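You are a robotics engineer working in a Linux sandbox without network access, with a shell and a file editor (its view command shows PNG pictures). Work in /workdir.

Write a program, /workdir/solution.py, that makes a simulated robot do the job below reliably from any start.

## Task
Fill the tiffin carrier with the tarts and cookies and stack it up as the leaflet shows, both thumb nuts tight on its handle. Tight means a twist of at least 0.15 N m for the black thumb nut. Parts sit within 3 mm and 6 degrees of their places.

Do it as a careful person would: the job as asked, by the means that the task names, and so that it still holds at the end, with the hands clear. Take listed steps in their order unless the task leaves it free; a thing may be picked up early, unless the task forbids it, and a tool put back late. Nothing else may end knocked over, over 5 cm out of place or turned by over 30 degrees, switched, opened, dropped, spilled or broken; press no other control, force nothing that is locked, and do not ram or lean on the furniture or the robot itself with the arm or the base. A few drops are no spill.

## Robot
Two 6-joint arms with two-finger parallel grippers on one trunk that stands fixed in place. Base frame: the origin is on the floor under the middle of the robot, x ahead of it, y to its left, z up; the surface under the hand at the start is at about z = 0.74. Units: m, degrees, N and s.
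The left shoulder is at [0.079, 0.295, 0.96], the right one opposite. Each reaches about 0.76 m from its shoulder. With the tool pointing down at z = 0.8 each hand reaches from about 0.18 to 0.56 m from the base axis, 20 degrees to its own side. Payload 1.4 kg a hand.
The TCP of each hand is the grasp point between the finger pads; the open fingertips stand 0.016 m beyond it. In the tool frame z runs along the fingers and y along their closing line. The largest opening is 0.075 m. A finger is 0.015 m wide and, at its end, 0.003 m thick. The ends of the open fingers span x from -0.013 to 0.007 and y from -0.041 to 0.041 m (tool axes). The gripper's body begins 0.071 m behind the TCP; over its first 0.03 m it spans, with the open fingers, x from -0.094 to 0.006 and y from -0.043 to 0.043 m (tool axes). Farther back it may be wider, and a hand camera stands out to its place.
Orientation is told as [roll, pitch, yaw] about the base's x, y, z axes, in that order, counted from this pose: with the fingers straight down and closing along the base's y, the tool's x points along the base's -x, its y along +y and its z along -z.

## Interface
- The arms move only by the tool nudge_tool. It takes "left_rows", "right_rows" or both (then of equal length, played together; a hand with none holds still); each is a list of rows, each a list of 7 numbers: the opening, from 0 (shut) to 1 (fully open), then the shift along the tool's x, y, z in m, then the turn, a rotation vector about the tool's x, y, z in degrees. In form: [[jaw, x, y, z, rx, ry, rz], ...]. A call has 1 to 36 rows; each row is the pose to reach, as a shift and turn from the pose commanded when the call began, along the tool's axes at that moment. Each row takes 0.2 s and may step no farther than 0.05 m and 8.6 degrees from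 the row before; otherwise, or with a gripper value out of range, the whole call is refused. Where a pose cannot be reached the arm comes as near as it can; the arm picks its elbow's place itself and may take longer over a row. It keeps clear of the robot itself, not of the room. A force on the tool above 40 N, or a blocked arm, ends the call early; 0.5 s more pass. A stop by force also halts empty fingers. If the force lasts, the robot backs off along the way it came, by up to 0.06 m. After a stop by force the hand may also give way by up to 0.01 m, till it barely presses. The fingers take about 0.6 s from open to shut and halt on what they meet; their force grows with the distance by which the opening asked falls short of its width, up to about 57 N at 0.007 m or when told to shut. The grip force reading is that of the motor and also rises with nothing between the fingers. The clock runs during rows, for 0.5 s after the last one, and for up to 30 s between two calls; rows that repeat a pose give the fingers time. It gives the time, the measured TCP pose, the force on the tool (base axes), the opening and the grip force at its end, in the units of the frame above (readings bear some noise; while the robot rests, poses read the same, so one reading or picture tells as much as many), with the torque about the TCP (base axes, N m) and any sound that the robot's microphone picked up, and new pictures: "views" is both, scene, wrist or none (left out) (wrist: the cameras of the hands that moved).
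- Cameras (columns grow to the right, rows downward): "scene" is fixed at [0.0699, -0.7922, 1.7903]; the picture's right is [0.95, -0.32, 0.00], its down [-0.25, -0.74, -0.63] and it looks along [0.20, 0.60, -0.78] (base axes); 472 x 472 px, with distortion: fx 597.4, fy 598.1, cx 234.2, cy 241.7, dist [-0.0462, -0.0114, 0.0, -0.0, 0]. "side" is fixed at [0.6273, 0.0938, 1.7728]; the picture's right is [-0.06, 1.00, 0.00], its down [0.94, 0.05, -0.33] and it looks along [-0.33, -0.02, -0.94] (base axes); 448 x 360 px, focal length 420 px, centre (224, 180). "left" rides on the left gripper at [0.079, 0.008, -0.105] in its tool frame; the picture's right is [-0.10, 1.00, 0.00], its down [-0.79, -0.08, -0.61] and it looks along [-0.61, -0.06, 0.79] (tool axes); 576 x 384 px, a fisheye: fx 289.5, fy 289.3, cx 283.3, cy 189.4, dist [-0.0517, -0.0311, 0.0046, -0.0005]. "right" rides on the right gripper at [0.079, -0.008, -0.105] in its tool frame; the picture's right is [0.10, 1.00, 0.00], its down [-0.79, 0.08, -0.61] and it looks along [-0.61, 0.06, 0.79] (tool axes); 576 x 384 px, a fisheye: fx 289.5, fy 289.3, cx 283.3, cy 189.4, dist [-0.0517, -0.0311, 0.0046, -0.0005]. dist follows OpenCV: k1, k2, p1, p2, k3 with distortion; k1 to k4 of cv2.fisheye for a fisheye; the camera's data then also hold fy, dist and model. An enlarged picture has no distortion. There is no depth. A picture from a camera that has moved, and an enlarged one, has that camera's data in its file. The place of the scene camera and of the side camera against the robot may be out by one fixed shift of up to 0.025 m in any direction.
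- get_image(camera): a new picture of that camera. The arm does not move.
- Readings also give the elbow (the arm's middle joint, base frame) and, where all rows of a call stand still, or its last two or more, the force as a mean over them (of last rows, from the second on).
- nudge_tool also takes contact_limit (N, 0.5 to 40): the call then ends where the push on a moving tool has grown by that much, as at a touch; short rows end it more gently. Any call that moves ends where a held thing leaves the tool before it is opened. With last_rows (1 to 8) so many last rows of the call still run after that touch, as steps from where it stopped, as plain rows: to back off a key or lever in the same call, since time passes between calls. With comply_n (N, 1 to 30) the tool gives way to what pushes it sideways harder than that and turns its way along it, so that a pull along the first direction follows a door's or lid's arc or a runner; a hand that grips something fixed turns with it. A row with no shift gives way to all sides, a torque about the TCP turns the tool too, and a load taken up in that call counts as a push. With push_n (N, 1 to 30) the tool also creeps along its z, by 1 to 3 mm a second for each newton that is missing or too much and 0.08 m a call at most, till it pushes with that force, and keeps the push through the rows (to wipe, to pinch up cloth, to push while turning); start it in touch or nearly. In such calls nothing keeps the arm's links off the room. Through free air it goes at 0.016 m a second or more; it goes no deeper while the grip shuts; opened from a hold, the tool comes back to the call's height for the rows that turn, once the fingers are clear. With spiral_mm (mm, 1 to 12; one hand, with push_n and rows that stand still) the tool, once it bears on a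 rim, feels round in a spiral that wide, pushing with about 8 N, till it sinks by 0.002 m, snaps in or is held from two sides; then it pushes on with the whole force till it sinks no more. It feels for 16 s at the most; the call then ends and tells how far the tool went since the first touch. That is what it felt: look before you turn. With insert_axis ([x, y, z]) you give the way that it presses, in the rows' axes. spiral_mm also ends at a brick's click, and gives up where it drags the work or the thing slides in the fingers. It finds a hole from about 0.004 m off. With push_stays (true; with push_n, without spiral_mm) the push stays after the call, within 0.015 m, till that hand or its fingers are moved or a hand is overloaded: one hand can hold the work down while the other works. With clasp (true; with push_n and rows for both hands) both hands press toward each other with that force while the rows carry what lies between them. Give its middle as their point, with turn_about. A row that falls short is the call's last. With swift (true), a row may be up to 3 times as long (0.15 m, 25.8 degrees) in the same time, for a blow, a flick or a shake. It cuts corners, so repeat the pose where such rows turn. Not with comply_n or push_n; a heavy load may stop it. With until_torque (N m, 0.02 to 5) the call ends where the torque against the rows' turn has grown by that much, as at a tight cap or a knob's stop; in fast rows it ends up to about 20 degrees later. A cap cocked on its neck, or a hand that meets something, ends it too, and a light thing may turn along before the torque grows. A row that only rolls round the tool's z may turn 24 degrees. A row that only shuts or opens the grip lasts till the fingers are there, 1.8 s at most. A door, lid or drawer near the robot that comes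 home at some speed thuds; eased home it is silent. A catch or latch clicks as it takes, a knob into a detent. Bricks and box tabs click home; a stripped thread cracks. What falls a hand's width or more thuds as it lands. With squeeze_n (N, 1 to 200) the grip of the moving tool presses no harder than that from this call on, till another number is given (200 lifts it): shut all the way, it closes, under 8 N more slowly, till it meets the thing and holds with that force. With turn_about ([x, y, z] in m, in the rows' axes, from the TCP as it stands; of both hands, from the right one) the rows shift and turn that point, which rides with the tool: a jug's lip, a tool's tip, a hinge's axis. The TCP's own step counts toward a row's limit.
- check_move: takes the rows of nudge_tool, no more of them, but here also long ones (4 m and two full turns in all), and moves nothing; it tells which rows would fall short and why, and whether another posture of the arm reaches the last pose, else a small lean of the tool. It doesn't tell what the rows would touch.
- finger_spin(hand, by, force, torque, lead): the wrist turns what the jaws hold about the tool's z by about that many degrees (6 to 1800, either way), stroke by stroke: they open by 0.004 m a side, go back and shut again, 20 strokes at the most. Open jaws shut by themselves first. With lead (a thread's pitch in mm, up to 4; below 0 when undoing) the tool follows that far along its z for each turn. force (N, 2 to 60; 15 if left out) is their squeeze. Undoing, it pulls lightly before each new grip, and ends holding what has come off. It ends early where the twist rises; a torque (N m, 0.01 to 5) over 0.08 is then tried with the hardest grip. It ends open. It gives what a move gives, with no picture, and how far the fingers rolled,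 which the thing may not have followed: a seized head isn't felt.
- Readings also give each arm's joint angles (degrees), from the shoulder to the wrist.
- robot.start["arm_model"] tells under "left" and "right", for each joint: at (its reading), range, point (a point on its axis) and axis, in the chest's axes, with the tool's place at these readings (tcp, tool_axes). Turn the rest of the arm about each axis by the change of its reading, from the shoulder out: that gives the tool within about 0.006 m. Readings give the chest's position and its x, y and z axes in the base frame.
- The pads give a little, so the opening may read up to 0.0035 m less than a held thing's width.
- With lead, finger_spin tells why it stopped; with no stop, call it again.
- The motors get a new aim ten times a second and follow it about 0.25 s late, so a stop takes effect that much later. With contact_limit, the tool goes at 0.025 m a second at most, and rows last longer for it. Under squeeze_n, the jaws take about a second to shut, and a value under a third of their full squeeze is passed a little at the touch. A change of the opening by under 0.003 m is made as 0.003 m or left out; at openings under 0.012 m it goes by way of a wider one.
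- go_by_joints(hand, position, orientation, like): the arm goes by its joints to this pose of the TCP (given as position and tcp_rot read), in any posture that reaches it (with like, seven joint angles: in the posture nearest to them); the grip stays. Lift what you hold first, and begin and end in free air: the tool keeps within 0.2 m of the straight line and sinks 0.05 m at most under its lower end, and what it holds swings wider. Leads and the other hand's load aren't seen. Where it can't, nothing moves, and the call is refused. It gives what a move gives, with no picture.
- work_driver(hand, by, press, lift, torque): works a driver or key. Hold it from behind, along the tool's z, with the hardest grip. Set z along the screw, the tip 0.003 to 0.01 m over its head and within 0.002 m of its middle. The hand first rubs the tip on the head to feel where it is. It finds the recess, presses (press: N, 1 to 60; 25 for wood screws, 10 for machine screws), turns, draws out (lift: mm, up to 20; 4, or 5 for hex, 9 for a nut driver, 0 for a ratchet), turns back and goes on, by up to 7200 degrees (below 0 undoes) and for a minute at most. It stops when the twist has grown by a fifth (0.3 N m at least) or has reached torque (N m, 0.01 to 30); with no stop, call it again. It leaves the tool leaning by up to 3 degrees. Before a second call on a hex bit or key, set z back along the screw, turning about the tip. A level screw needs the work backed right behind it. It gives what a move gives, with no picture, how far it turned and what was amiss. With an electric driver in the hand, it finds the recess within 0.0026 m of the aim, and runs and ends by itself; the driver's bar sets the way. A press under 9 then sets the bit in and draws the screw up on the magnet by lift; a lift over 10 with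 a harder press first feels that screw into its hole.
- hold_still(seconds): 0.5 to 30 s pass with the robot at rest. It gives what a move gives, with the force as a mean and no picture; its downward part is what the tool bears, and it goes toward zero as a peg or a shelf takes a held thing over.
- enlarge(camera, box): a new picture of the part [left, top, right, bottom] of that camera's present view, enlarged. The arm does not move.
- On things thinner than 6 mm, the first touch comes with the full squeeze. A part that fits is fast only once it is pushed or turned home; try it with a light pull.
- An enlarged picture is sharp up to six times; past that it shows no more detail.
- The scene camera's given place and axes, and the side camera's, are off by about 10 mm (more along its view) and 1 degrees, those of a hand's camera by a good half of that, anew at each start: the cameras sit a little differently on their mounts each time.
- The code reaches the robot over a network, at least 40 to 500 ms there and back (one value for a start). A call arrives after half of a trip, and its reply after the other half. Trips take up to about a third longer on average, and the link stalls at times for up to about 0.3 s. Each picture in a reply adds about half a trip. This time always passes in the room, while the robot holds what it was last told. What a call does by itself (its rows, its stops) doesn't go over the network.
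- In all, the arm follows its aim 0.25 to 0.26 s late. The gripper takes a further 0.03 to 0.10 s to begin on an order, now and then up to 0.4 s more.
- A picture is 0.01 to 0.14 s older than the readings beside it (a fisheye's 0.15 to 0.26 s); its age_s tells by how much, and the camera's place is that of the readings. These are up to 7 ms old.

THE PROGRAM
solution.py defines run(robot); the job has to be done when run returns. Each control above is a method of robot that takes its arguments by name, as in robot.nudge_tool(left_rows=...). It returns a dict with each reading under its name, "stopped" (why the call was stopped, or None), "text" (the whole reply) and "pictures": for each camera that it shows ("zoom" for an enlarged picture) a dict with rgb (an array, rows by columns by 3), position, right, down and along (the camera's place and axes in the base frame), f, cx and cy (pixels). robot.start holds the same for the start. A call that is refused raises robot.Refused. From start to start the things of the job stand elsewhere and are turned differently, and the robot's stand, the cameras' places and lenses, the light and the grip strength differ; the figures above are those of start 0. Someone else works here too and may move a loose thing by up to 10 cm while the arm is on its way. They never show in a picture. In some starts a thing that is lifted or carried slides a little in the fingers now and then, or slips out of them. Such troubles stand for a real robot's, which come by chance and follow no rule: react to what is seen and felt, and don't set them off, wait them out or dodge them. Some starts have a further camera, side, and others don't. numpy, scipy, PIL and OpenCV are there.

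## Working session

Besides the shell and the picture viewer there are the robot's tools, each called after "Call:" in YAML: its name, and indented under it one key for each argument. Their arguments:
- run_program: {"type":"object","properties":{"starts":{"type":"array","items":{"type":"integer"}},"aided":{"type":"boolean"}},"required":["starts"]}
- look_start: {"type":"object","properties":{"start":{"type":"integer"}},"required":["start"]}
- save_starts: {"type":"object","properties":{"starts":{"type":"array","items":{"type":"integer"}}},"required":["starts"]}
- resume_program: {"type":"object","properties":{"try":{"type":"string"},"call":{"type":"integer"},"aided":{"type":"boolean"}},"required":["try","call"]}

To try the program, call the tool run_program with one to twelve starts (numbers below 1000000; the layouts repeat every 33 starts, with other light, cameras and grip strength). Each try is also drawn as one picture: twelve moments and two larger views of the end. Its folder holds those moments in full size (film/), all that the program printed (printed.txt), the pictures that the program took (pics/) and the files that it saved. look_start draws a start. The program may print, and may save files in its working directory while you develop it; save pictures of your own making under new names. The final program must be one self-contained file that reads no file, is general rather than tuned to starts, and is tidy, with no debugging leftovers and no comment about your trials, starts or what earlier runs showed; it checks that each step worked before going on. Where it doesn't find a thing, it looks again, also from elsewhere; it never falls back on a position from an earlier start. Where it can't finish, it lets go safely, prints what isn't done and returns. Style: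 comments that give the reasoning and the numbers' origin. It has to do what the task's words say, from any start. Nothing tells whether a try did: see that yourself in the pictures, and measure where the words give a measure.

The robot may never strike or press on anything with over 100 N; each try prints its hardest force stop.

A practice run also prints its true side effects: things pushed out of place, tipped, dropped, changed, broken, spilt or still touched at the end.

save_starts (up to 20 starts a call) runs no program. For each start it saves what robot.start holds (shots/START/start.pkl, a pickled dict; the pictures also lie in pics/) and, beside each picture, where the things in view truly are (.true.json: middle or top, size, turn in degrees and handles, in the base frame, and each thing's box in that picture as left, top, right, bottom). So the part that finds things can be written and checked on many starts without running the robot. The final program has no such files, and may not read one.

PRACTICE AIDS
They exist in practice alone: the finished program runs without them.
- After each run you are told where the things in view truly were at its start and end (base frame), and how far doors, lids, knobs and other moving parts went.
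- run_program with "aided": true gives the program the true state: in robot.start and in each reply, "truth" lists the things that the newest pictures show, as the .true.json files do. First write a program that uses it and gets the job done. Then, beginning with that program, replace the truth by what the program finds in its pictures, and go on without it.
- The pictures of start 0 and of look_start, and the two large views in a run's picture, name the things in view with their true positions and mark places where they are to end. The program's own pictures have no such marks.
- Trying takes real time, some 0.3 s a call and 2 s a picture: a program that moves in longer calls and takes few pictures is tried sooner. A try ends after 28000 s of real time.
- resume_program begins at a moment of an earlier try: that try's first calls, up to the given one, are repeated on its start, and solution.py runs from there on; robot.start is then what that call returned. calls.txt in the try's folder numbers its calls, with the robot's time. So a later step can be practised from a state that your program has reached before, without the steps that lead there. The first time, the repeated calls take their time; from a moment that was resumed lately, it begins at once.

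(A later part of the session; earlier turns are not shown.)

```bash
cd /workdir; cat src/a_geom.py src/b_shapes.py
```

```text
import math

import cv2
import numpy as np
from scipy.spatial import ConvexHull
from scipy.spatial.transform import Rotation

# ---------------------------------------------------------------------------------------------
# Poses. A pose is a 4 x 4 matrix; lengths are in metres and angles in degrees.
# ---------------------------------------------------------------------------------------------
MM = 1e-3
UP = np.array([0.0, 0.0, 1.0])
TABLE = 0.74  # height of the table, as the task gives it
TOOL_DOWN = np.diag([-1.0, 1.0, -1.0, 1.0])  # the tool at roll = pitch = yaw = 0


class Failed(Exception):
    """A step could not be done."""


class Lost(Failed):
    """A part is not where it was believed to be."""


def turn(x=0.0, y=0.0, z=0.0):
    """The pose that turns by this rotation vector."""
    T = np.eye(4)
    T[:3, :3] = cv2.Rodrigues(np.radians([x, y, z]))[0]
    return T


def shift(x=0.0, y=0.0, z=0.0):
    T = np.eye(4)
    T[:3, 3] = x, y, z
    return T


def inv(T):
    return np.linalg.inv(T)


def apply(T, points):
    return np.asarray(points) @ T[:3, :3].T + T[:3, 3]


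def pos(T):
    return T[:3, 3].copy()


def norm(v):
    return np.linalg.norm(v, axis=-1)


def dot(a, b):
    return (a * b).sum(-1)


def unit(v):
    return v / (np.linalg.norm(v, axis=-1, keepdims=True) + 1e-12)


def wrap(angle, period=360.0):
    return (angle + period / 2) % period - period / 2


def heading(v):
    return math.degrees(math.atan2(v[1], v[0]))


def lean(T):
    """How far a pose's z axis is from straight up."""
    return math.degrees(math.acos(np.clip(T[2, 2], -1, 1)))


def nudged(T, d):
    """T shifted by d[:3] and turned about its own origin by d[3:], both along the outer axes."""
    out = turn(*d[3:]) @ T
    out[:3, 3] = T[:3, 3] + d[:3]
    return out


def gap(T0, T1):
    """The six numbers d for which nudged(T0, d) is T1."""
    rotation = Rotation.from_matrix(T1[:3, :3] @ T0[:3, :3].T)
    return np.r_[pos(T1) - pos(T0), rotation.as_rotvec(degrees=True)]


def raised(T, height):
    return shift(z=height) @ T


def flat(point, yaw=0.0):
    return shift(*point) @ turn(z=yaw)


def levelled(T):
    """T set upright, with its place and its yaw kept."""
    return flat(pos(T), heading(T[:3, 0]))


def tool(point, yaw, tilt=0.0, roll=0.0):
    """A tool pose; tilt swings the fingers from straight down toward the direction yaw."""
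    return flat(point, yaw) @ turn(y=-tilt) @ turn(x=roll) @ TOOL_DOWN


def grid(*axes):
    return np.stack(np.meshgrid(*axes, indexing="ij"), -1).reshape(-1, len(axes))


def span(half, step):
    """Evenly spaced values from -half to half, zero among them."""
    n = int(round(half / step))
    return np.arange(-n, n + 1) * step


# ---------------------------------------------------------------------------------------------
# Shapes. All sizes were measured in enlarged pictures of the parts and are written in mm.
# A part's origin is the middle of its underside; its x axis runs through its two eyes.
# ---------------------------------------------------------------------------------------------
class Round:
    """A turned solid with the outline [(radius, z), ...]; bore makes it a tube."""

    def __init__(self, outline, bore=0.0, marks=(), rims=True):
        self.r, self.z = np.array(outline, float).T * MM
        self.bore = bore * MM
        self.circles = list(marks) + (list(outline) if rims else [])
        if bore:
            self.circles.append((bore, outline[-1][1]))

    def edges(self, eye):
        found = []
        for r, z in self.circles:
            a = np.linspace(0, 2 * np.pi, max(16, int(r * 4)), endpoint=False)
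            c, s = np.cos(a), np.sin(a)
            found.append((np.c_[r * c, r * s, z + 0 * a] * MM, np.c_[-s, c, 0 * a]))
        for r0, r1, z0, z1 in zip(self.r, self.r[1:], self.z, self.z[1:]):
            # A cone's outline is the pair of lines whose tangent planes hold the eye.
            cosine = (r0 + (r1 - r0) * (eye[2] - z0) / (z1 - z0)) / math.hypot(*eye[:2])
            if abs(cosine) < 1 and z1 - z0 > 2 * MM:
                for a in math.atan2(eye[1], eye[0]) + np.array([-1, 1]) * math.acos(cosine):
                    c, s = math.cos(a), math.sin(a)
                    found.append(line([r0 * c, r0 * s, z0], [r1 * c, r1 * s, z1]))
        return found

    def holds(self, points, skin):
        r, z = np.hypot(points[..., 0], points[..., 1]), points[..., 2]
        inside = (z > self.z[0] + skin) & (z < self.z[-1] - skin) & (r < np.interp(z, self.z, self.r) - skin)
        return inside & (r > self.bore + skin) if self.bore else inside

    def balls(self):
        """Rows of x, y, z, radius: small balls that fill the solid's surface."""
        ball = min(1.5 * MM if self.bore else 3 * MM, self.r.min(), (self.z[-1] - self.z[0]) / 2)
        rows = []
        for z in np.linspace(self.z[0] + ball, self.z[-1] - ball, 2 + int((self.z[-1] - self.z[0]) / (5 * MM))):
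            r = np.interp(z, self.z, self.r) - ball
            lid = not self.bore and z > self.z[-1] - ball * 1.01
            for radius in np.arange(r, -1e-9, -7 * MM) if lid else [r]:
                a = np.linspace(0, 2 * np.pi, 1 + int(radius * 1.4 / MM), endpoint=False)
                rows.append(np.c_[radius * np.cos(a), radius * np.sin(a), z + 0 * a])
        centres = np.concatenate(rows)
        return np.c_[centres, np.full(len(centres), ball)]


class Block:
    def __init__(self, x, y, z, drawn=(0, 1, 2)):
        self.low, self.high = np.sort(np.array([x, y, z], float) * MM).T
        self.drawn = drawn  # the axes along which its edges show

    def edges(self, eye):
        found = []
        for axis in self.drawn:
            for corner in grid(*[[self.low[k]] if k == axis else [self.low[k], self.high[k]] for k in range(3)]):
                found.append(line(corner, np.where(np.arange(3) == axis, self.high, corner)))
        return found

    def holds(self, points, skin):
        return ((points > self.low + skin) & (points < self.high - skin)).all(-1)

    def balls(self):
        ball = min(3 * MM, (self.high - self.low).min() / 2)
        centres = grid(*[np.linspace(a + ball, b - ball, 1 + math.ceil((b - a - 2 * ball) / (5 * MM) - 1e-6))
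                         for a, b in zip(self.low, self.high)])
        return np.c_[centres, np.full(len(centres), ball)]


class Placed:
    """A solid set at the pose T."""

    def __init__(self, solid, T):
        self.solid, self.T, self.back = solid, T, inv(T)

    def edges(self, eye):
        return [(apply(self.T, X), along @ self.T[:3, :3].T) for X, along in self.solid.edges(apply(self.back, eye))]

    def holds(self, points, skin):
        return self.solid.holds(apply(self.back, points), skin)

    def balls(self):
        return moved_balls(self.T, self.solid.balls())


def moved_balls(T, balls):
    return np.c_[apply(T, balls[:, :3]), balls[:, 3]]


def line(a, b):
    """Points about 1.5 mm apart between a and b, and the direction at each."""
    a, b = np.array(a, float), np.array(b, float)
    n = max(1, round(norm(b - a) / (1.5 * MM)))
    return a + ((np.arange(n) + 0.5) / n)[:, None] * (b - a), np.tile(unit(b - a), (n, 1))


class Shape:
    def __init__(self, *solids):
        self.solids = solids
        balls = [s.balls() for s in solids]
        self.bounds = [((b[:, 2] - b[:, 3]).min(), (b[:, 2] + b[:, 3]).max()) for b in balls]
        self.balls = np.concatenate(balls)
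        self.low = (self.balls[:, :3] - self.balls[:, 3:]).min(0)
        self.high = (self.balls[:, :3] + self.balls[:, 3:]).max(0)
        self.middle = (self.low + self.high) / 2
        self.radius = (norm(self.balls[:, :3] - self.middle) + self.balls[:, 3]).max()

    def edges(self, eye):
        found = [e for s in self.solids for e in s.edges(eye)]
        return np.concatenate([e[0] for e in found]), np.concatenate([e[1] for e in found])

    def hides(self, points, eye):
        """Which of the points the shape hides from the eye (all in the shape's frame)."""
        way = unit(eye - points)
        with np.errstate(divide="ignore", invalid="ignore"):
            t = (np.stack([self.low, self.high])[:, None] - points) / way
        first, last = np.maximum(t.min(0).max(1), 0.0), t.max(0).min(1)
        hidden = np.zeros(len(points), bool)
        near = np.flatnonzero(last > first)
        if len(near):
            # Short steps where the ray sets out, so that an edge is hidden by its own solid.
            steps = np.r_[0.7, 1.4, np.arange(2.5, (last - first)[near].max() / MM + 1, 1.6)] * MM
            P = points[near, None] + (first[near, None] + steps)[..., None] * way[near, None]
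            for solid, (low, high) in zip(self.solids, self.bounds):
                ray, step = np.nonzero((P[..., 2] > low) & (P[..., 2] < high) & ~hidden[near, None])
                hidden[near[ray[solid.holds(P[ray, step], 0.12 * MM)]]] = True
        return hidden


ROD_X, ROD_TOP = 66 * MM, 126 * MM
BASE_HEIGHT, TIER_HEIGHT, TIER_FLOOR = 8 * MM, 30 * MM, 4 * MM
BOARD_HEIGHT = 8 * MM
SIDES = (-1, 1)


def at_rods(solid):
    return [Placed(solid, shift(ROD_X * s)) for s in SIDES]


def eyes(z0, z1):
    return at_rods(Round([(9, z0), (9, z1)], bore=3.6))


SHAPES = {
    "base": Shape(Round([(56, 0), (56, 8)]),
                  *[Block((55 * s, 75 * s), (-10, 10), (0, 7), drawn=(0, 1)) for s in SIDES],
                  *at_rods(Round([(3, 7), (3, 124.6), (2, 126)], marks=[(3, 111.5)]))),
    "tier": Shape(Round([(56, 0), (56, 29.8)], bore=53, marks=[(56, 27), (53, 4)]),
                  Round([(54, 0), (54, 4)], rims=False),
                  Block((-53, 53), (-1.5, 1.5), (3, 13), drawn=(0,)),
                  Block((-1.5, 1.5), (-53, 53), (3, 13), drawn=(1,)), *eyes(21, 28.5)),
    "lid": Shape(Round([(56, 0), (56, 4)]), Round([(4, 3), (4, 15)], rims=False),
                 Round([(9.8, 14.4), (9.8, 24.5), (7, 28)]), *eyes(0, 7.5)),
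    "handle": Shape(*[Block((26.5 * s, 58 * s), (-6.8, 6.8), (0, 3), drawn=(0,)) for s in SIDES],
                    *[Block((26.5 * s, 28.8 * s), (-6.8, 6.8), (0, 55.5), drawn=(1, 2)) for s in SIDES],
                    Placed(Round([(7.5, -26), (9, -10), (9, 10), (7.5, 26)], rims=False), shift(z=49.5 * MM) @ turn(y=90)),
                    *eyes(0, 5.5)),
    "nut": Shape(Round([(8, 0), (8, 6.5)]), Round([(11.85, 6), (11.85, 17)], bore=3.2)),
    "pastry": Shape(Round([(13.1, 0), (15, 13.7), (13.2, 18.2), (8.4, 20.2)])),
}

# The outline of one finger as its camera sees it: x, distance from the pad's face, z (tool axes).
FINGER_CORNERS = np.array([[5.7, 0, 13.5], [-4.7, 0, 13.2], [-17.8, 0.1, -1.3], [-48, 2.2, -34.5],
                           [5.8, 2.7, 14.3], [5.8, 7.7, -12.9], [5.8, 18.9, -39.7]]) * MM
FINGER_EDGES = ((0, 1), (1, 2), (2, 3), (4, 5), (5, 6), (0, 4))
# The finger in slices: z, its front and its thickness there. Its back is at x = 6 throughout.
FINGER_SLICES = ((16.3, -6, 2.8), (-10.4, -30, 7.7), (-35, -53, 18.2), (-50, -94, 22), (-72, -95, 28))
TIP = np.array([0.0, 0.0, 16 * MM])  # the middle between the fingertips
OPEN = 0.075
FAR = 0.02  # more room than this is as good as any


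class Gripper:
    """The hand at one opening, as convex pieces in the tool frame."""
    known = {}

    @classmethod
    def at(cls, opening):
        key = round(opening / MM)
        if key not in cls.known:
            cls.known[key] = cls(key)
        return cls.known[key]

    def __init__(self, opening_mm):
        half = opening_mm / 2
        pieces = [[(x, s * (half + y), z) for z, front, thick in pair for x in (front, 6) for y in (0, thick)]
                  for s in SIDES for pair in zip(FINGER_SLICES, FINGER_SLICES[1:])]
        pieces.append(grid((-95, 6), (-47, 47), (-105, -68)))  # the racks that drive the fingers
        ring = np.radians(np.arange(0, 360, 45))
        pieces.append([(-44 + 33 * math.cos(a), 33 * math.sin(a), z) for a in ring for z in (-100, -230)])  # motors
        self.seen = [np.array(p, float) * MM for p in pieces[:-1]]
        pieces.append(grid((-20, 80), (-14, 14), (-127, -112)))  # the camera's stick
        pieces.append([(87 + x, y, -119 + z) for x, z in ((19, 0), (0, 19), (-19, 0), (0, -19)) for y in (-22, 22)])
        self.corners = np.concatenate([np.array(p, float) * MM for p in pieces])
        faces = [np.unique(ConvexHull(np.array(p, float) * MM).equations.round(6), axis=0) for p in pieces]
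        self.faces = np.concatenate(faces).astype(np.float32)
        self.middle, self.half = (self.corners.max(0) + self.corners.min(0)) / 2, np.ptp(self.corners, axis=0) / 2
        self.first_face = np.cumsum([0] + [len(f) for f in faces[:-1]])

    def clearance(self, T, balls):
        """The least distance, up to FAR, of the hand at pose T from the balls; it errs on the small side."""
        P = (balls[:, :3] - T[:3, 3]) @ T[:3, :3]
        near = (abs(P - self.middle) < self.half + FAR + balls[:, 3:]).all(1)
        outside = P[near].astype(np.float32) @ self.faces[:, :3].T + self.faces[:, 3]
        return (np.maximum.reduceat(outside, self.first_face, axis=1).min(1) - balls[near, 3]).min(initial=FAR)

    def lowest(self, T):
        """How low the hand may come at T, allowing for its tilt being off by 1.7 degrees."""
        return (T[..., 2, :3] @ self.corners.T - 0.03 * norm(self.corners - TIP)).min(-1) + T[..., 2, 3]
```

```bash
cd /workdir; cat src/c_view.py
```

```text
# ---------------------------------------------------------------------------------------------
# Pictures, and fitting shapes to their edges.
# ---------------------------------------------------------------------------------------------
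def reported_camera(picture):
    T = shift(*picture["position"])
    axes = np.array([picture["right"], picture["down"], picture["along"]], float).T
    T[:3, :3] = Rotation.from_matrix(axes).as_matrix()
    return T


class View:
    """A picture of a hand's camera (plain fisheye or enlarged) with the camera's pose T."""

    def __init__(self, picture, T):
        self.rgb, self.T = np.asarray(picture["rgb"]), T
        self.f = np.array([picture["f"], picture.get("fy", picture["f"])])
        self.centre = np.array([picture["cx"], picture["cy"]]) - 0.5  # pixel middles at whole numbers
        self.dist = picture["dist"] if picture.get("model") == "fisheye" else None
        self.size = np.array(self.rgb.shape[1::-1])
        # On a log scale an edge is as strong in shade as in light.
        self.log = np.log(self.rgb.astype(np.float32) + 14)
        self.blocked = np.zeros(self.rgb.shape[:2], np.uint8)
        self.edge_maps = {}

    @property
    def eye(self):
        return self.T[:3, 3]

    def bend(self, angle):
        t, k = np.minimum(angle, 1.35) ** 2, self.dist
        return 1 + t * (k[0] + t * (k[1] + t * (k[2] + t * k[3])))

    def project(self, points):
        v = (np.asarray(points) - self.eye) @ self.T[:3, :3]
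        if self.dist is None:
            return v[..., :2] / np.maximum(v[..., 2:], 1e-4) * self.f + self.centre
        out = np.hypot(v[..., :1], v[..., 1:2]) + 1e-12
        angle = np.arctan2(out, v[..., 2:])
        return v[..., :2] / out * angle * self.bend(angle) * self.f + self.centre

    def rays(self, pixels):
        x = (np.asarray(pixels, float) - self.centre) / self.f
        if self.dist is None:
            v = unit(np.concatenate([x, np.ones_like(x[..., :1])], -1))
        else:
            angle = out = norm(x)[..., None] + 1e-12
            for _ in range(15):
                angle = out / self.bend(angle)
            v = np.concatenate([x / out * np.sin(angle), np.cos(angle)], -1)
        return v @ self.T[:3, :3].T

    def on_level(self, pixels, z):
        way = self.rays(pixels)
        return self.eye + way * (z - self.eye[2]) / np.minimum(way[..., 2:], -1e-3)

    def shows(self, points, margin=3):
        """Which points are inside the picture and not behind the hand."""
        u = self.project(points)
        ok = ((u > margin) & (u < self.size - 1 - margin)).all(-1)
        ok &= unit(np.asarray(points) - self.eye) @ self.T[:3, 2] > 0.5  # the lens's rim is smeared
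        u = np.where(ok[..., None], u, 0).astype(int)
        return ok & (self.blocked[u[..., 1], u[..., 0]] == 0)

    def block(self, corners, grow=2):
        """Mark a convex thing as hiding what is behind it."""
        t = np.linspace(0, 0.5, 3)[:, None, None, None]
        P = (corners[:, None] * t + corners[None] * (1 - t)).reshape(-1, 3)
        outline = cv2.convexHull(np.clip(self.project(P), -4000, 4000).astype(np.int32))
        cv2.fillConvexPoly(self.blocked, outline, 1)
        cv2.polylines(self.blocked, [outline], True, 1, 2 * grow + 1)

    def sample(self, image, pixels):
        u = np.asarray(pixels, np.float32).reshape(len(pixels), -1, 2)
        out = cv2.remap(image, u[..., 0], u[..., 1], cv2.INTER_LINEAR, borderMode=cv2.BORDER_REPLICATE)
        return out.reshape(pixels.shape[:-1] + image.shape[2:])

    def pixel_motion(self, points):
        """How each point's pixel moves per metre along x, y and z: N x 2 x 3."""
        u = self.project(points)
        return np.stack([(self.project(points + d) - u) / 1e-5 for d in np.eye(3) * 1e-5], -1)

    def edge_map(self, blur):
        """For 8 directions across an edge, how clearly (0 to 1) each pixel lies on such an edge."""
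        blur = round(max(1.0, blur) * 2) / 2
        if blur not in self.edge_maps:
            smooth = cv2.GaussianBlur(self.log, (0, 0), blur)
            gx, gy = (cv2.Sobel(smooth, -1, *d) * (blur * 2.5 / 8) for d in ((1, 0), (0, 1)))
            xx, xy, yy = (gx * gx).sum(2), (gx * gy).sum(2), (gy * gy).sum(2)
            maps = []
            for a in np.arange(8) * np.pi / 8:
                c, s = math.cos(a), math.sin(a)
                across = np.maximum(xx * c * c + 2 * xy * c * s + yy * s * s, 0)
                along = np.maximum(xx + yy - across, 0)
                step = np.maximum(np.sqrt(across) - np.sqrt(along), 0)
                maps.append(step / (step + 0.12))
            self.edge_maps[blur] = np.array(maps, np.float32)
        return self.edge_maps[blur]

    def find_edges(self, pixels, normals, reach):
        """From each pixel, the distance along its normal to the likeliest edge, and how clear that is."""
        step = np.maximum(reach / 10, 0.5)[:, None]
        k = np.arange(-12, 13)
        tangents = normals[:, ::-1] * [1, -1]
        line_ = pixels[:, None] + (k * step)[..., None] * normals[:, None]
        profile = np.mean([self.sample(self.log, line_ + o * tangents[:, None]) for o in (-2, -1, 0, 1, 2)], 0)
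        rise = norm(profile[:, 2:] - profile[:, :-2])
        inner = rise[:, 1:-1]
        clear = inner / (inner + 0.08) * ((inner > rise[:, :-2]) & (inner >= rise[:, 2:]))
        best = (clear * np.exp(-2 * (k[2:-2] * step / reach[:, None]) ** 2)).argmax(1)
        rows = np.arange(len(pixels))
        a, b, c = rise[rows, best], rise[rows, best + 1], rise[rows, best + 2]
        between = np.clip(0.5 * (a - c) / np.minimum(a - 2 * b + c, -1e-6), -0.5, 0.5)
        return (k[2:-2][best] + between) * step[:, 0], np.clip(clear[rows, best] * 1.5 - 0.3, 0, 1)


class Thing:
    def __init__(self, name, kind, T, shape=None):
        self.name, self.kind, self.T = name, kind, T
        self.shape = shape or SHAPES[kind]
        self.doubt = 0.0  # how unlike its name it looked from afar
        self.small = kind in ("pastry", "nut")
        self.examined = not self.small  # whether its name and its way up are known

    def at(self, T):
        return Thing(self.name, self.kind, T, self.shape)

    @property
    def middle(self):
        return apply(self.T, self.shape.middle)

    def balls(self):
        return moved_balls(self.T, self.shape.balls)

    def corners(self, grow=0.0):
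        return apply(self.T, grid(*zip(self.shape.low - grow, self.shape.high + grow)))

    def outline(self, view, others=(), spacing=3.0):
        """The edge points that the view shows, with their directions, in the thing's own frame."""
        eye = apply(inv(self.T), view.eye)
        X, along = self.shape.edges(eye)
        world = apply(self.T, X)
        keep = np.flatnonzero(view.shows(world))
        if len(keep):
            walked = np.cumsum(np.r_[0, np.minimum(norm(np.diff(view.project(world[keep]), axis=0)), spacing)])
            keep = keep[np.unique(walked // (spacing * 0.999), return_index=True)[1]]
            keep = keep[~self.shape.hides(X[keep], eye)]
        for other in others:
            keep = keep[~other.shape.hides(apply(inv(other.T), world[keep]), apply(inv(other.T), view.eye))]
        return X[keep], along[keep]

    def outlines(self, views, others=()):
        found = [(view, self.outline(view, others)) for view in views]
        return [(view, outline) for view, outline in found if len(outline[0]) >= 4]


def project_outline(view, T, outline, pivot):
    """Pixels, normals, pixels per metre, and the pixels' motion (N x 2 x 6) as the thing moves about pivot."""
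    X = apply(T, outline[0])
    motion = view.pixel_motion(X)
    tangents = unit(np.einsum("nij,nj->ni", motion, outline[1] @ T[:3, :3].T))
    normals = tangents[:, ::-1] * [-1, 1]
    turning = np.cross((X - pivot)[:, None], motion) * math.radians(1)
    scale = norm(np.einsum("nij,ni->nj", motion, normals))
    return view.project(X), normals, scale, np.concatenate([motion, turning], -1)


def edge_equations(view, T, outline, pivot, reach):
    """Weighted equations A d = b that pull an outline onto the edges within reach, and each point's support."""
    pixels, normals, scale, motion = project_outline(view, T, outline, pivot)
    reach_px = np.maximum(reach * scale, 1.5)
    offset, clear = view.find_edges(pixels, normals, reach_px)
    noise = 0.5 + 0.25 * MM * scale  # half a pixel, and a quarter mm for the shapes' sizes
    weight = np.sqrt(clear / (1 + (offset / (0.4 * reach_px)) ** 2)) / noise
    support = clear * np.exp(-0.5 * (offset / noise) ** 2)
    return np.einsum("ni,nij->nj", normals, motion) * weight[:, None], offset * weight, support


def search(T, outlines, pivot, steps, blur, keep=3):
    """Of the candidate moves (rows of six) about pivot, the few that put the outlines best on edges, with their scores."""
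    total, count = np.zeros(len(steps), np.float32), 0
    for view, outline in outlines:
        few = slice(None, None, 1 + len(outline[0]) // 260)
        pixels, normals, scale, motion = project_outline(view, T, (outline[0][few], outline[1][few]), pivot)
        maps = view.edge_map(blur * np.median(scale))
        direction = np.round(np.arctan2(normals[:, 1], normals[:, 0]) * 8 / np.pi).astype(int) % 8
        for i in range(0, len(steps), 4000):
            u = (steps[i:i + 4000] @ motion.reshape(-1, 6).T).reshape(-1, len(pixels), 2) + pixels + 0.5
            u = np.clip(u, 0, view.size - 1).astype(np.int32)
            total[i:i + 4000] += maps[direction, u[..., 1], u[..., 0]].sum(1)
        count += len(pixels)
    best = []
    size = np.r_[1, 1, 1, [math.radians(0.05)] * 3]  # a degree moves a point 50 mm out by 0.9 mm
    while len(best) < keep and total.max() > 0:
        best.append((steps[total.argmax()], total.max() / count))
        total[norm((steps - best[-1][0]) * size) < 4 * blur] = 0
    return best


def moved(T, pivot, d):
    """T after the move d about the point pivot."""
    return shift(*(pivot + d[:3])) @ turn(*d[3:]) @ shift(*-pivot) @ T


def refine(T, outlines, prior, spread, middle, reaches):
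    """Pull a pose onto the edges; prior and spread say where it is expected and how surely."""
    support = np.zeros(1)
    for reach in reaches:
        pivot = apply(T, middle)
        parts = [edge_equations(view, T, outline, pivot, reach * MM) for view, outline in outlines]
        A, b, support = (np.concatenate(p) for p in zip(*parts))
        back = gap(T @ shift(*middle), prior @ shift(*middle))
        # Neighbouring points err alike, so four of them count as one.
        d = np.linalg.solve(A.T @ A / 4 + np.diag(1 / spread ** 2), A.T @ b / 4 + back / spread ** 2)
        T = moved(T, pivot, d)
    return T, float(support.mean())


def fit(thing, views, spread, others=(), steps=None, blur=0.7 * MM):
    """The thing's pose in these views and the share (0 to 1) of its outline that edges bear out.

    spread holds the expected errors of thing.T (three shifts, three turns); steps are the moves to try first.
    """
    spread, middle = np.array(spread, float), thing.shape.middle
    seen = thing.outlines(views, others)
    if sum(len(o[0]) for _, o in seen) < 16:
        return thing.T, 0.0
    starts = [np.zeros(6)] if steps is None else [d for d, _ in search(thing.T, seen, thing.middle, steps, blur)]
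    tries = [refine(moved(thing.T, thing.middle, d), seen, thing.T, spread, middle, (2, 1.4, 1)) for d in starts]
    T = max(tries, key=lambda t: t[1])[0]
    seen = thing.at(T).outlines(views, others)
    if not seen:
        return thing.T, 0.0
    return refine(T, seen, thing.T, spread, middle, (1.4, 1, 0.7, 0.7))


def steps_around(view, point, across, deep, step, yaw=0.0, yaw_step=1.5):
    """Candidate moves: fine across the line of sight, coarse along it, and turns about the vertical."""
    sight = unit(point - view.eye)
    right = unit(np.cross(sight, view.T[:3, 1]))
    g = grid(span(across, step), span(across, step), span(deep, 3 * step), span(yaw, yaw_step))
    return np.c_[g[:, :3] @ np.array([right, np.cross(sight, right), sight]), np.zeros((len(g), 2)), g[:, 3]]
```

```bash
cd /workdir; cat src/d_arm.py src/e_grasp.py
```

```text
# ---------------------------------------------------------------------------------------------
# The arms.
# ---------------------------------------------------------------------------------------------
JOINTS = [0, 1, 3, 4, 5, 6]  # the third of the seven readings is no joint on this arm
BENT_ELBOW = 28.0  # the elbow reads 14 degrees when straight; near that it is slow to answer
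FRICTION = np.array([0.2, 0.3, 0.22, 0.22, 0.22, 0.22])  # degrees that each joint trails its aim by, as read
# A sway of the aims that dies away leaves each joint in the middle of that band; with these signs the
# joints' sways mostly cancel at the fingers.
SHAKE = np.outer([0.5, -0.5, 0.4, -0.35, 0.3, -0.25, 0.2, -0.1, 0], [1, 1, -1, 1, 1, 1])


class Kinematics:
    """A waist, three parallel pitch joints, a wrist swing and a roll; the last two axes meet."""

    def __init__(self, model, chest):
        self.at = np.array(model["at"], float)[JOINTS]
        self.limits = np.array(model["range"], float)[JOINTS]
        self.limits[2, 0] = BENT_ELBOW
        self.points = points = np.array(model["point"], float)[JOINTS] + chest
        self.axes = unit(np.array(model["axis"], float)[JOINTS])
        self.home = shift(*(np.array(model["tcp"]) + chest))
        self.home[:3, :3] = Rotation.from_matrix(np.array(model["tool_axes"]).T).as_matrix()
        self.waist = points[0]
        wrist = points[5] + self.axes[5] * ((points[4] - points[5]) @ self.axes[5])
        self.wrist = apply(inv(self.home), wrist)
        out = np.cross(self.axes[1], UP)
        shoulder, elbow, bend, end = (complex((p - self.waist) @ out, p[2]) for p in (*points[1:4], wrist))
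        self.shoulder, self.links = shoulder, (abs(elbow - shoulder), abs(bend - elbow), abs(end - bend))
        self.signs = np.sign([self.axes[0, 2], -1, 1, 1, self.axes[4] @ out, -self.axes[5, 2]])
        self.zero = np.zeros(6)
        self.zero = self.solve(self.home) - self.at

    def forward(self, angles):
        T = np.eye(4)
        for point, axis, angle in zip(self.points, self.axes, angles - self.at):
            joint = turn(*axis * angle)
            joint[:3, 3] = point - joint[:3, :3] @ point
            T = T @ joint
        return T @ self.home

    def solve(self, T):
        """The joint angles, elbow up, for one tool pose or many; out of reach the arm is straight."""
        x, y, fingers = T[..., :3, 0], T[..., :3, 1], T[..., :3, 2]
        wrist = T[..., :3, :3] @ self.wrist + T[..., :3, 3]
        level = (wrist - self.waist) * [1, 1, 0]
        out = unit(level)
        left = np.cross(UP, out)
        swing_axis = unit(np.cross(fingers, left))
        pitch = np.arctan2(fingers[..., 2], dot(fingers, out))  # the last link points the way the fingers do
        upper, fore, last = self.links
        reach = norm(level) + 1j * wrist[..., 2] - last * np.exp(1j * pitch) - self.shoulder
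        elbow = np.arccos(np.clip((abs(reach) ** 2 - upper ** 2 - fore ** 2) / (2 * upper * fore), -1, 1))
        rise = np.angle(reach) + np.arctan2(fore * np.sin(elbow), upper + fore * np.cos(elbow))
        angles = [np.arctan2(out[..., 1], out[..., 0]), rise, elbow, rise - elbow - pitch,
                  np.arcsin(dot(fingers, left)), np.arctan2(dot(y, swing_axis), -dot(x, swing_axis))]
        return np.degrees(np.stack(angles, -1)) * self.signs - self.zero


class Arm:
    """One arm with its gripper and its camera. Its poses are true ones, as far as it is calibrated."""

    def __init__(self, robot, side):
        self.robot, self.side = robot, side
        self.kin = Kinematics(robot.start["arm_model"][side], np.array(robot.start["chest position"]))
        self.load = self.held = self.grasp = None  # the part in the hand, its pose in the tool frame, and how it was taken
        self.take(robot.start)
        self.opening = OPEN
        self.lead = np.zeros(6)  # how far each joint's aim is ahead of the joint
        self.lens = View(robot.start["pictures"][side], np.eye(4))
        self.mount = self.told_mount = inv(self.read) @ reported_camera(robot.start["pictures"][side])
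        self.set_errors(np.zeros(9))

    def set_errors(self, errors):
        """Six errors of the joints' readings, and the error of the tool's place in the start posture."""
        self.errors = errors
        self.offset = shift(*(errors[6:] + pos(self.kin.home) - pos(self.kin.forward(self.kin.at + errors[:6]))))

    def find_mount(self, pictures):
        """The camera sits up to a centimetre off its told place; the fingers' outline in its pictures tells how."""
        sides = [FINGER_CORNERS * [1, s, 1] + [0, s * self.width / 2, 0] for s in SIDES]
        lines = [line(corners[a], corners[b]) for corners in sides for a, b in FINGER_EDGES]
        outline = tuple(np.concatenate(part) for part in zip(*lines))
        seen = [(View(picture, self.told_mount), outline) for picture in pictures]
        eye, still = pos(self.told_mount), np.eye(4)
        steps = steps_around(seen[0][0], TIP, 15 * MM, 15 * MM, MM)
        spread = np.array([5 * MM] * 3 + [0.35] * 3)
        tries = [refine(shift(*d[:3]), seen, still, spread, eye, (2, 2, 1.4, 1, 1, 0.7, 0.7))
                 for d, _ in search(still, seen, eye, steps, 0.7 * MM)]
        self.mount = inv(max(tries, key=lambda t: t[1])[0]) @ self.told_mount

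    def take(self, reply):
        self.read = shift(*reply[self.side + "_position"]) @ TOOL_DOWN
        self.read[:3, :3] = Rotation.from_euler("xyz", reply[self.side + "_tcp_rot"], degrees=True).as_matrix() @ self.read[:3, :3]
        self.angles = self.kin.solve(self.read)
        self.width = reply[self.side + "_grip_width"]
        self.reply = reply
        if self.load:
            self.load.T = self.T @ self.held

    def pose_at(self, angles):
        return self.offset @ self.kin.forward(angles + self.errors[:6])

    def angles_for(self, T):
        return self.kin.solve(inv(self.offset) @ T) - self.errors[:6]

    @property
    def T(self):
        return self.pose_at(self.angles)

    def margin(self, T):
        """Degrees that the joints have to spare at T (one pose or many)."""
        angles = self.angles_for(T)
        return np.minimum(angles - self.kin.limits[:, 0], self.kin.limits[:, 1] - angles).min(-1)

    def within_reach(self, T):
        """T, moved toward or away from the waist just as far as the arm needs."""
        out = unit((pos(T) - self.kin.waist) * [1, 1, 0])
        poses = np.array([shift(*out * d) @ T for d in sorted(span(0.15, 0.005), key=abs)])
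        return poses[np.argmax(self.margin(poses) > 0)]

    def call(self, name, **arguments):
        reply = getattr(self.robot, name)(**arguments)
        self.take(reply)
        return reply

    def play(self, steps, **options):
        """Play rows, given as poses relative to the tool; tells whether they ran to their end."""
        rows = [[self.opening / OPEN, *pos(S), *Rotation.from_matrix(S[:3, :3]).as_rotvec(degrees=True)] for S in steps]
        reply = self.call("nudge_tool", **{self.side + "_rows": np.round(rows, 6).tolist()}, **options)
        if self.load and "left the tool" in (reply["stopped"] or ""):
            name, self.load = self.load.name, None
            raise Lost("the %s slipped from the fingers" % name)
        return not reply["stopped"]

    def follow(self, path, pace=0.03, rest=1, shake=False, **options):
        """Go through the poses at up to pace (m) a row, setting out and arriving gently.

        Rows are reckoned from the measured pose, so whatever the soft joints fell short by is made up.
        """
        path = [self.T, *path]
        gaps = [gap(a, b) for a, b in zip(path, path[1:])]
        rows = np.cumsum([0] + [max(norm(d[:3]) / pace, norm(d[3:]) / 7, 1e-6) for d in gaps])
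        count = math.ceil(rows[-1] + min(2.4, 2 * rows[-1]))
        strides = [min(1, 0.3 * (k + 1), 0.3 * (count - k)) for k in range(count)]
        angles = self.angles
        push = np.clip(abs(self.angles_for(path[-1]) - angles) / FRICTION - 1, 0, 1)  # small moves would overshoot
        aims = [self.kin.forward(angles + self.lead)]
        for at in np.cumsum(strides) / sum(strides) * rows[-1]:
            i = min(np.searchsorted(rows, at) - 1, len(gaps) - 1)
            before, angles = angles, self.angles_for(nudged(path[i], gaps[i] * (at - rows[i]) / (rows[i + 1] - rows[i])))
            # A joint that turns back stays put until its aim has crossed the band of its friction.
            self.lead = np.clip(self.lead + push * (angles - before), -FRICTION, FRICTION)
            aims.append(self.kin.forward(angles + self.lead))
        if shake:
            aims += [self.kin.forward(angles + sway) for sway in SHAKE]
        aims += aims[-1:] * rest
        done = all(self.play([inv(aims[i]) @ T for T in aims[i + 1:i + 37]], **options) for i in range(0, len(aims) - 1, 36))
        self.lead = np.zeros(6) if shake else np.clip(self.lead + angles - self.angles, -FRICTION, FRICTION)
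        return done

    def settle(self, T, within=0.5 * MM, tries=4):
        """Close the last millimetres to T, which friction and sag leave."""
        for _ in range(tries):
            d = gap(self.T @ shift(*TIP), T @ shift(*TIP))
            if norm(d[:3]) < within and norm(d[3:]) < 0.5:
                break
            self.follow([T], rest=0, shake=True)

    def play_poses(self, start, poses, **options):
        """Move the aim as from start through the poses; unlike follow, this keeps up any push that is on."""
        aims = [self.kin.forward(angles) for angles in self.angles_for(np.array([start, *poses]))]
        return self.play([inv(aims[0]) @ T for T in aims[1:]], **options)

    def grip(self, opening, rows=3, **options):
        self.opening = opening
        self.play([np.eye(4)] * rows, **options)

    def picture(self):
        return self.robot.get_image(camera=self.side)["pictures"][self.side]

    def look(self, around=None):
        """A view from this hand's camera; enlarged to the points around, if given."""
        if around is None:
            return self.view_of(self.picture(), self.width)
        self.lens.T = self.T @ self.mount
        u = np.clip(self.lens.project(around), 0, self.lens.size - 1)
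        middle, half = (u.min(0) + u.max(0)) / 2, max(np.ptp(u, axis=0).max() / 2, 40)
        box = np.r_[np.maximum(middle - half, 0), np.minimum(middle + half, self.lens.size)]
        return self.view_of(self.robot.enlarge(camera=self.side, box=box.astype(int).tolist())["pictures"]["zoom"], self.width)

    def view_of(self, picture, opening):
        angles = self.kin.solve(reported_camera(picture) @ inv(self.told_mount))
        T = self.pose_at(angles)
        view = View(picture, T @ self.mount)
        view.arm, view.angles = self, angles
        for piece in Gripper.at(opening).seen:
            view.block(apply(T, piece))
        return view


# ---------------------------------------------------------------------------------------------
# Grasps, and how well an arm can make them.
# ---------------------------------------------------------------------------------------------
class Grasp:
    """The tool's pose in a part's frame, with the pads' point depth (mm) behind the tips at point (mm)."""

    def __init__(self, point, yaw, tilt, depth, width, spare, roll=0.0, cost=0.0):
        self.T = tool(np.array(point) * MM, yaw, tilt, roll) @ shift(z=depth * MM - TIP[2])
        self.width, self.opening = width * MM, min(OPEN, (width + spare) * MM)
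        self.parting = (width + spare / 2) * MM  # enough to let go
        self.cost = cost


def righting(z, width):
    """Grasps from every side, for a small part that lies on its side or on its head."""
    return [Grasp((0, 0, z), 0, tilt, depth, width, 12, cost=cost)
            for tilt in range(-180, 180, 5) if abs(tilt - 15) > 35 for depth, cost in ((5.5, 1), (3.5, 2.5))]


TILTS = (0, 10, 20, 30, 40, 47)  # at 50 degrees the camera is down on the table
GRASPS = {
    # The bare base is light enough to be carried by the top of a rod.
    "base": [Grasp((ROD_X / MM, 0, 105), yaw, tilt, 5, 6, 22, cost=abs(abs(yaw) - 90) / 45)
             for yaw in (-135, -110, -90, -70, 70, 90, 110, 135, 180) for tilt in TILTS],
    # A tier is pinched by a divider, clear of the crossing one, with the tips' lower corner 1 mm over the floor.
    "tier": [Grasp(turn(z=yaw)[:3, :3] @ [along, 0, 5 + 5.5 * math.sin(math.radians(tilt))], yaw, tilt, 0, 3, 16)
             for yaw in (0, 90) for tilt in TILTS for along in (-15, 19) if along < 0 or tilt >= 20],
    "lid": [Grasp((0, 0, 19.5), yaw, tilt, 7, 19.6, 16) for yaw in range(0, 180, 15) for tilt in TILTS],
    "handle": [Grasp((0, 0, 47), 90, tilt, 10, 57.6, 16) for tilt in TILTS]
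              + [Grasp((0, 0, 49.5), 0, tilt, 8, 18, 16, cost=0.5) for tilt in TILTS],
    "nut": [Grasp((0, 0, 12), 0, tilt, 6, 23.7, 14) for tilt in TILTS] + righting(11.5, 23.7),
    # A pastry is held by the rim of its cup. The cup's wall leans by 8 degrees, so the hand may, too.
    "pastry": [Grasp((0, 0, 13.4), 0, tilt, 5.5, 29.4, 12, roll, cost=abs(roll) / 20)
               for tilt in (-20, -10, *TILTS) for roll in (-8, 0, 8)] + righting(12, 29.4),
}
# A pastry keeps a dent from about 7 N on; 200 N lifts the limit.
SQUEEZE = {"pastry": 3, "nut": 30}
ROUND = np.array([turn(z=yaw) for yaw in range(0, 360, 15)])
SYMMETRIES = {kind: ROUND if kind in ("nut", "pastry") else ROUND[::12] for kind in SHAPES}
SLIMMEST = tool([0, 0, 0], 0, 20)[2, :3]  # the tool's direction along which the fingers taper evenly


def near_balls(balls, point, reach=0.27):
    return balls[(norm(balls[:, :3] - point) < reach) & (balls[:, 2] + balls[:, 3] > point[2] - 0.03)]


def in_sight(eye, point, balls):
    """Whether nothing taller than a tier stands between the eye and a small part at point."""
    balls = balls[balls[:, 2] > point[2] + 0.025]
    way = point - eye
    along = np.clip((balls[:, :3] - eye) @ way / (way @ way), 0, 1)
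    return (norm(balls[:, :3] - eye - along[:, None] * way) > balls[:, 3] + along * 0.012).all()


def best_pose(arm, poses, opening, balls, lift, extra=0.0, watched=None):
    """The cost and the index of the cheapest of these tool poses; the cost grows as room and reach run out."""
    hand = Gripper.at(opening)
    above = hand.lowest(poses) > TABLE
    if not above.any():
        return np.inf, None
    angles, margin = arm.angles_for(poses), np.minimum(arm.margin(poses), arm.margin(raised(poses, lift)))
    costs = extra + (np.maximum(16 - margin, 0) / 12) ** 2 + ((angles[:, 4] - 90) / 45) ** 2 + (angles[:, 5] / 130) ** 2
    costs += 2 * (1 - poses[:, 2, :3] @ SLIMMEST) + 0.4 * np.minimum(abs(angles - arm.angles).max(1) / 40, 1)
    costs[(margin < 0) | ~above] = np.inf
    best = np.inf, None
    for i in np.argsort(costs):
        if costs[i] >= best[0]:
            break
        room = hand.clearance(poses[i], balls)
        cost = costs[i] + (max(7 * MM - room, 0) / (2.5 * MM)) ** 2
        if watched is not None and cost < best[0]:
            cost += 6 * sum(not in_sight(pos(raised(poses[i], h) @ arm.mount), watched, balls) for h in (lift, lift / 3))
        if room > -MM and cost < best[0]:
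            best = cost, i
    return best
```

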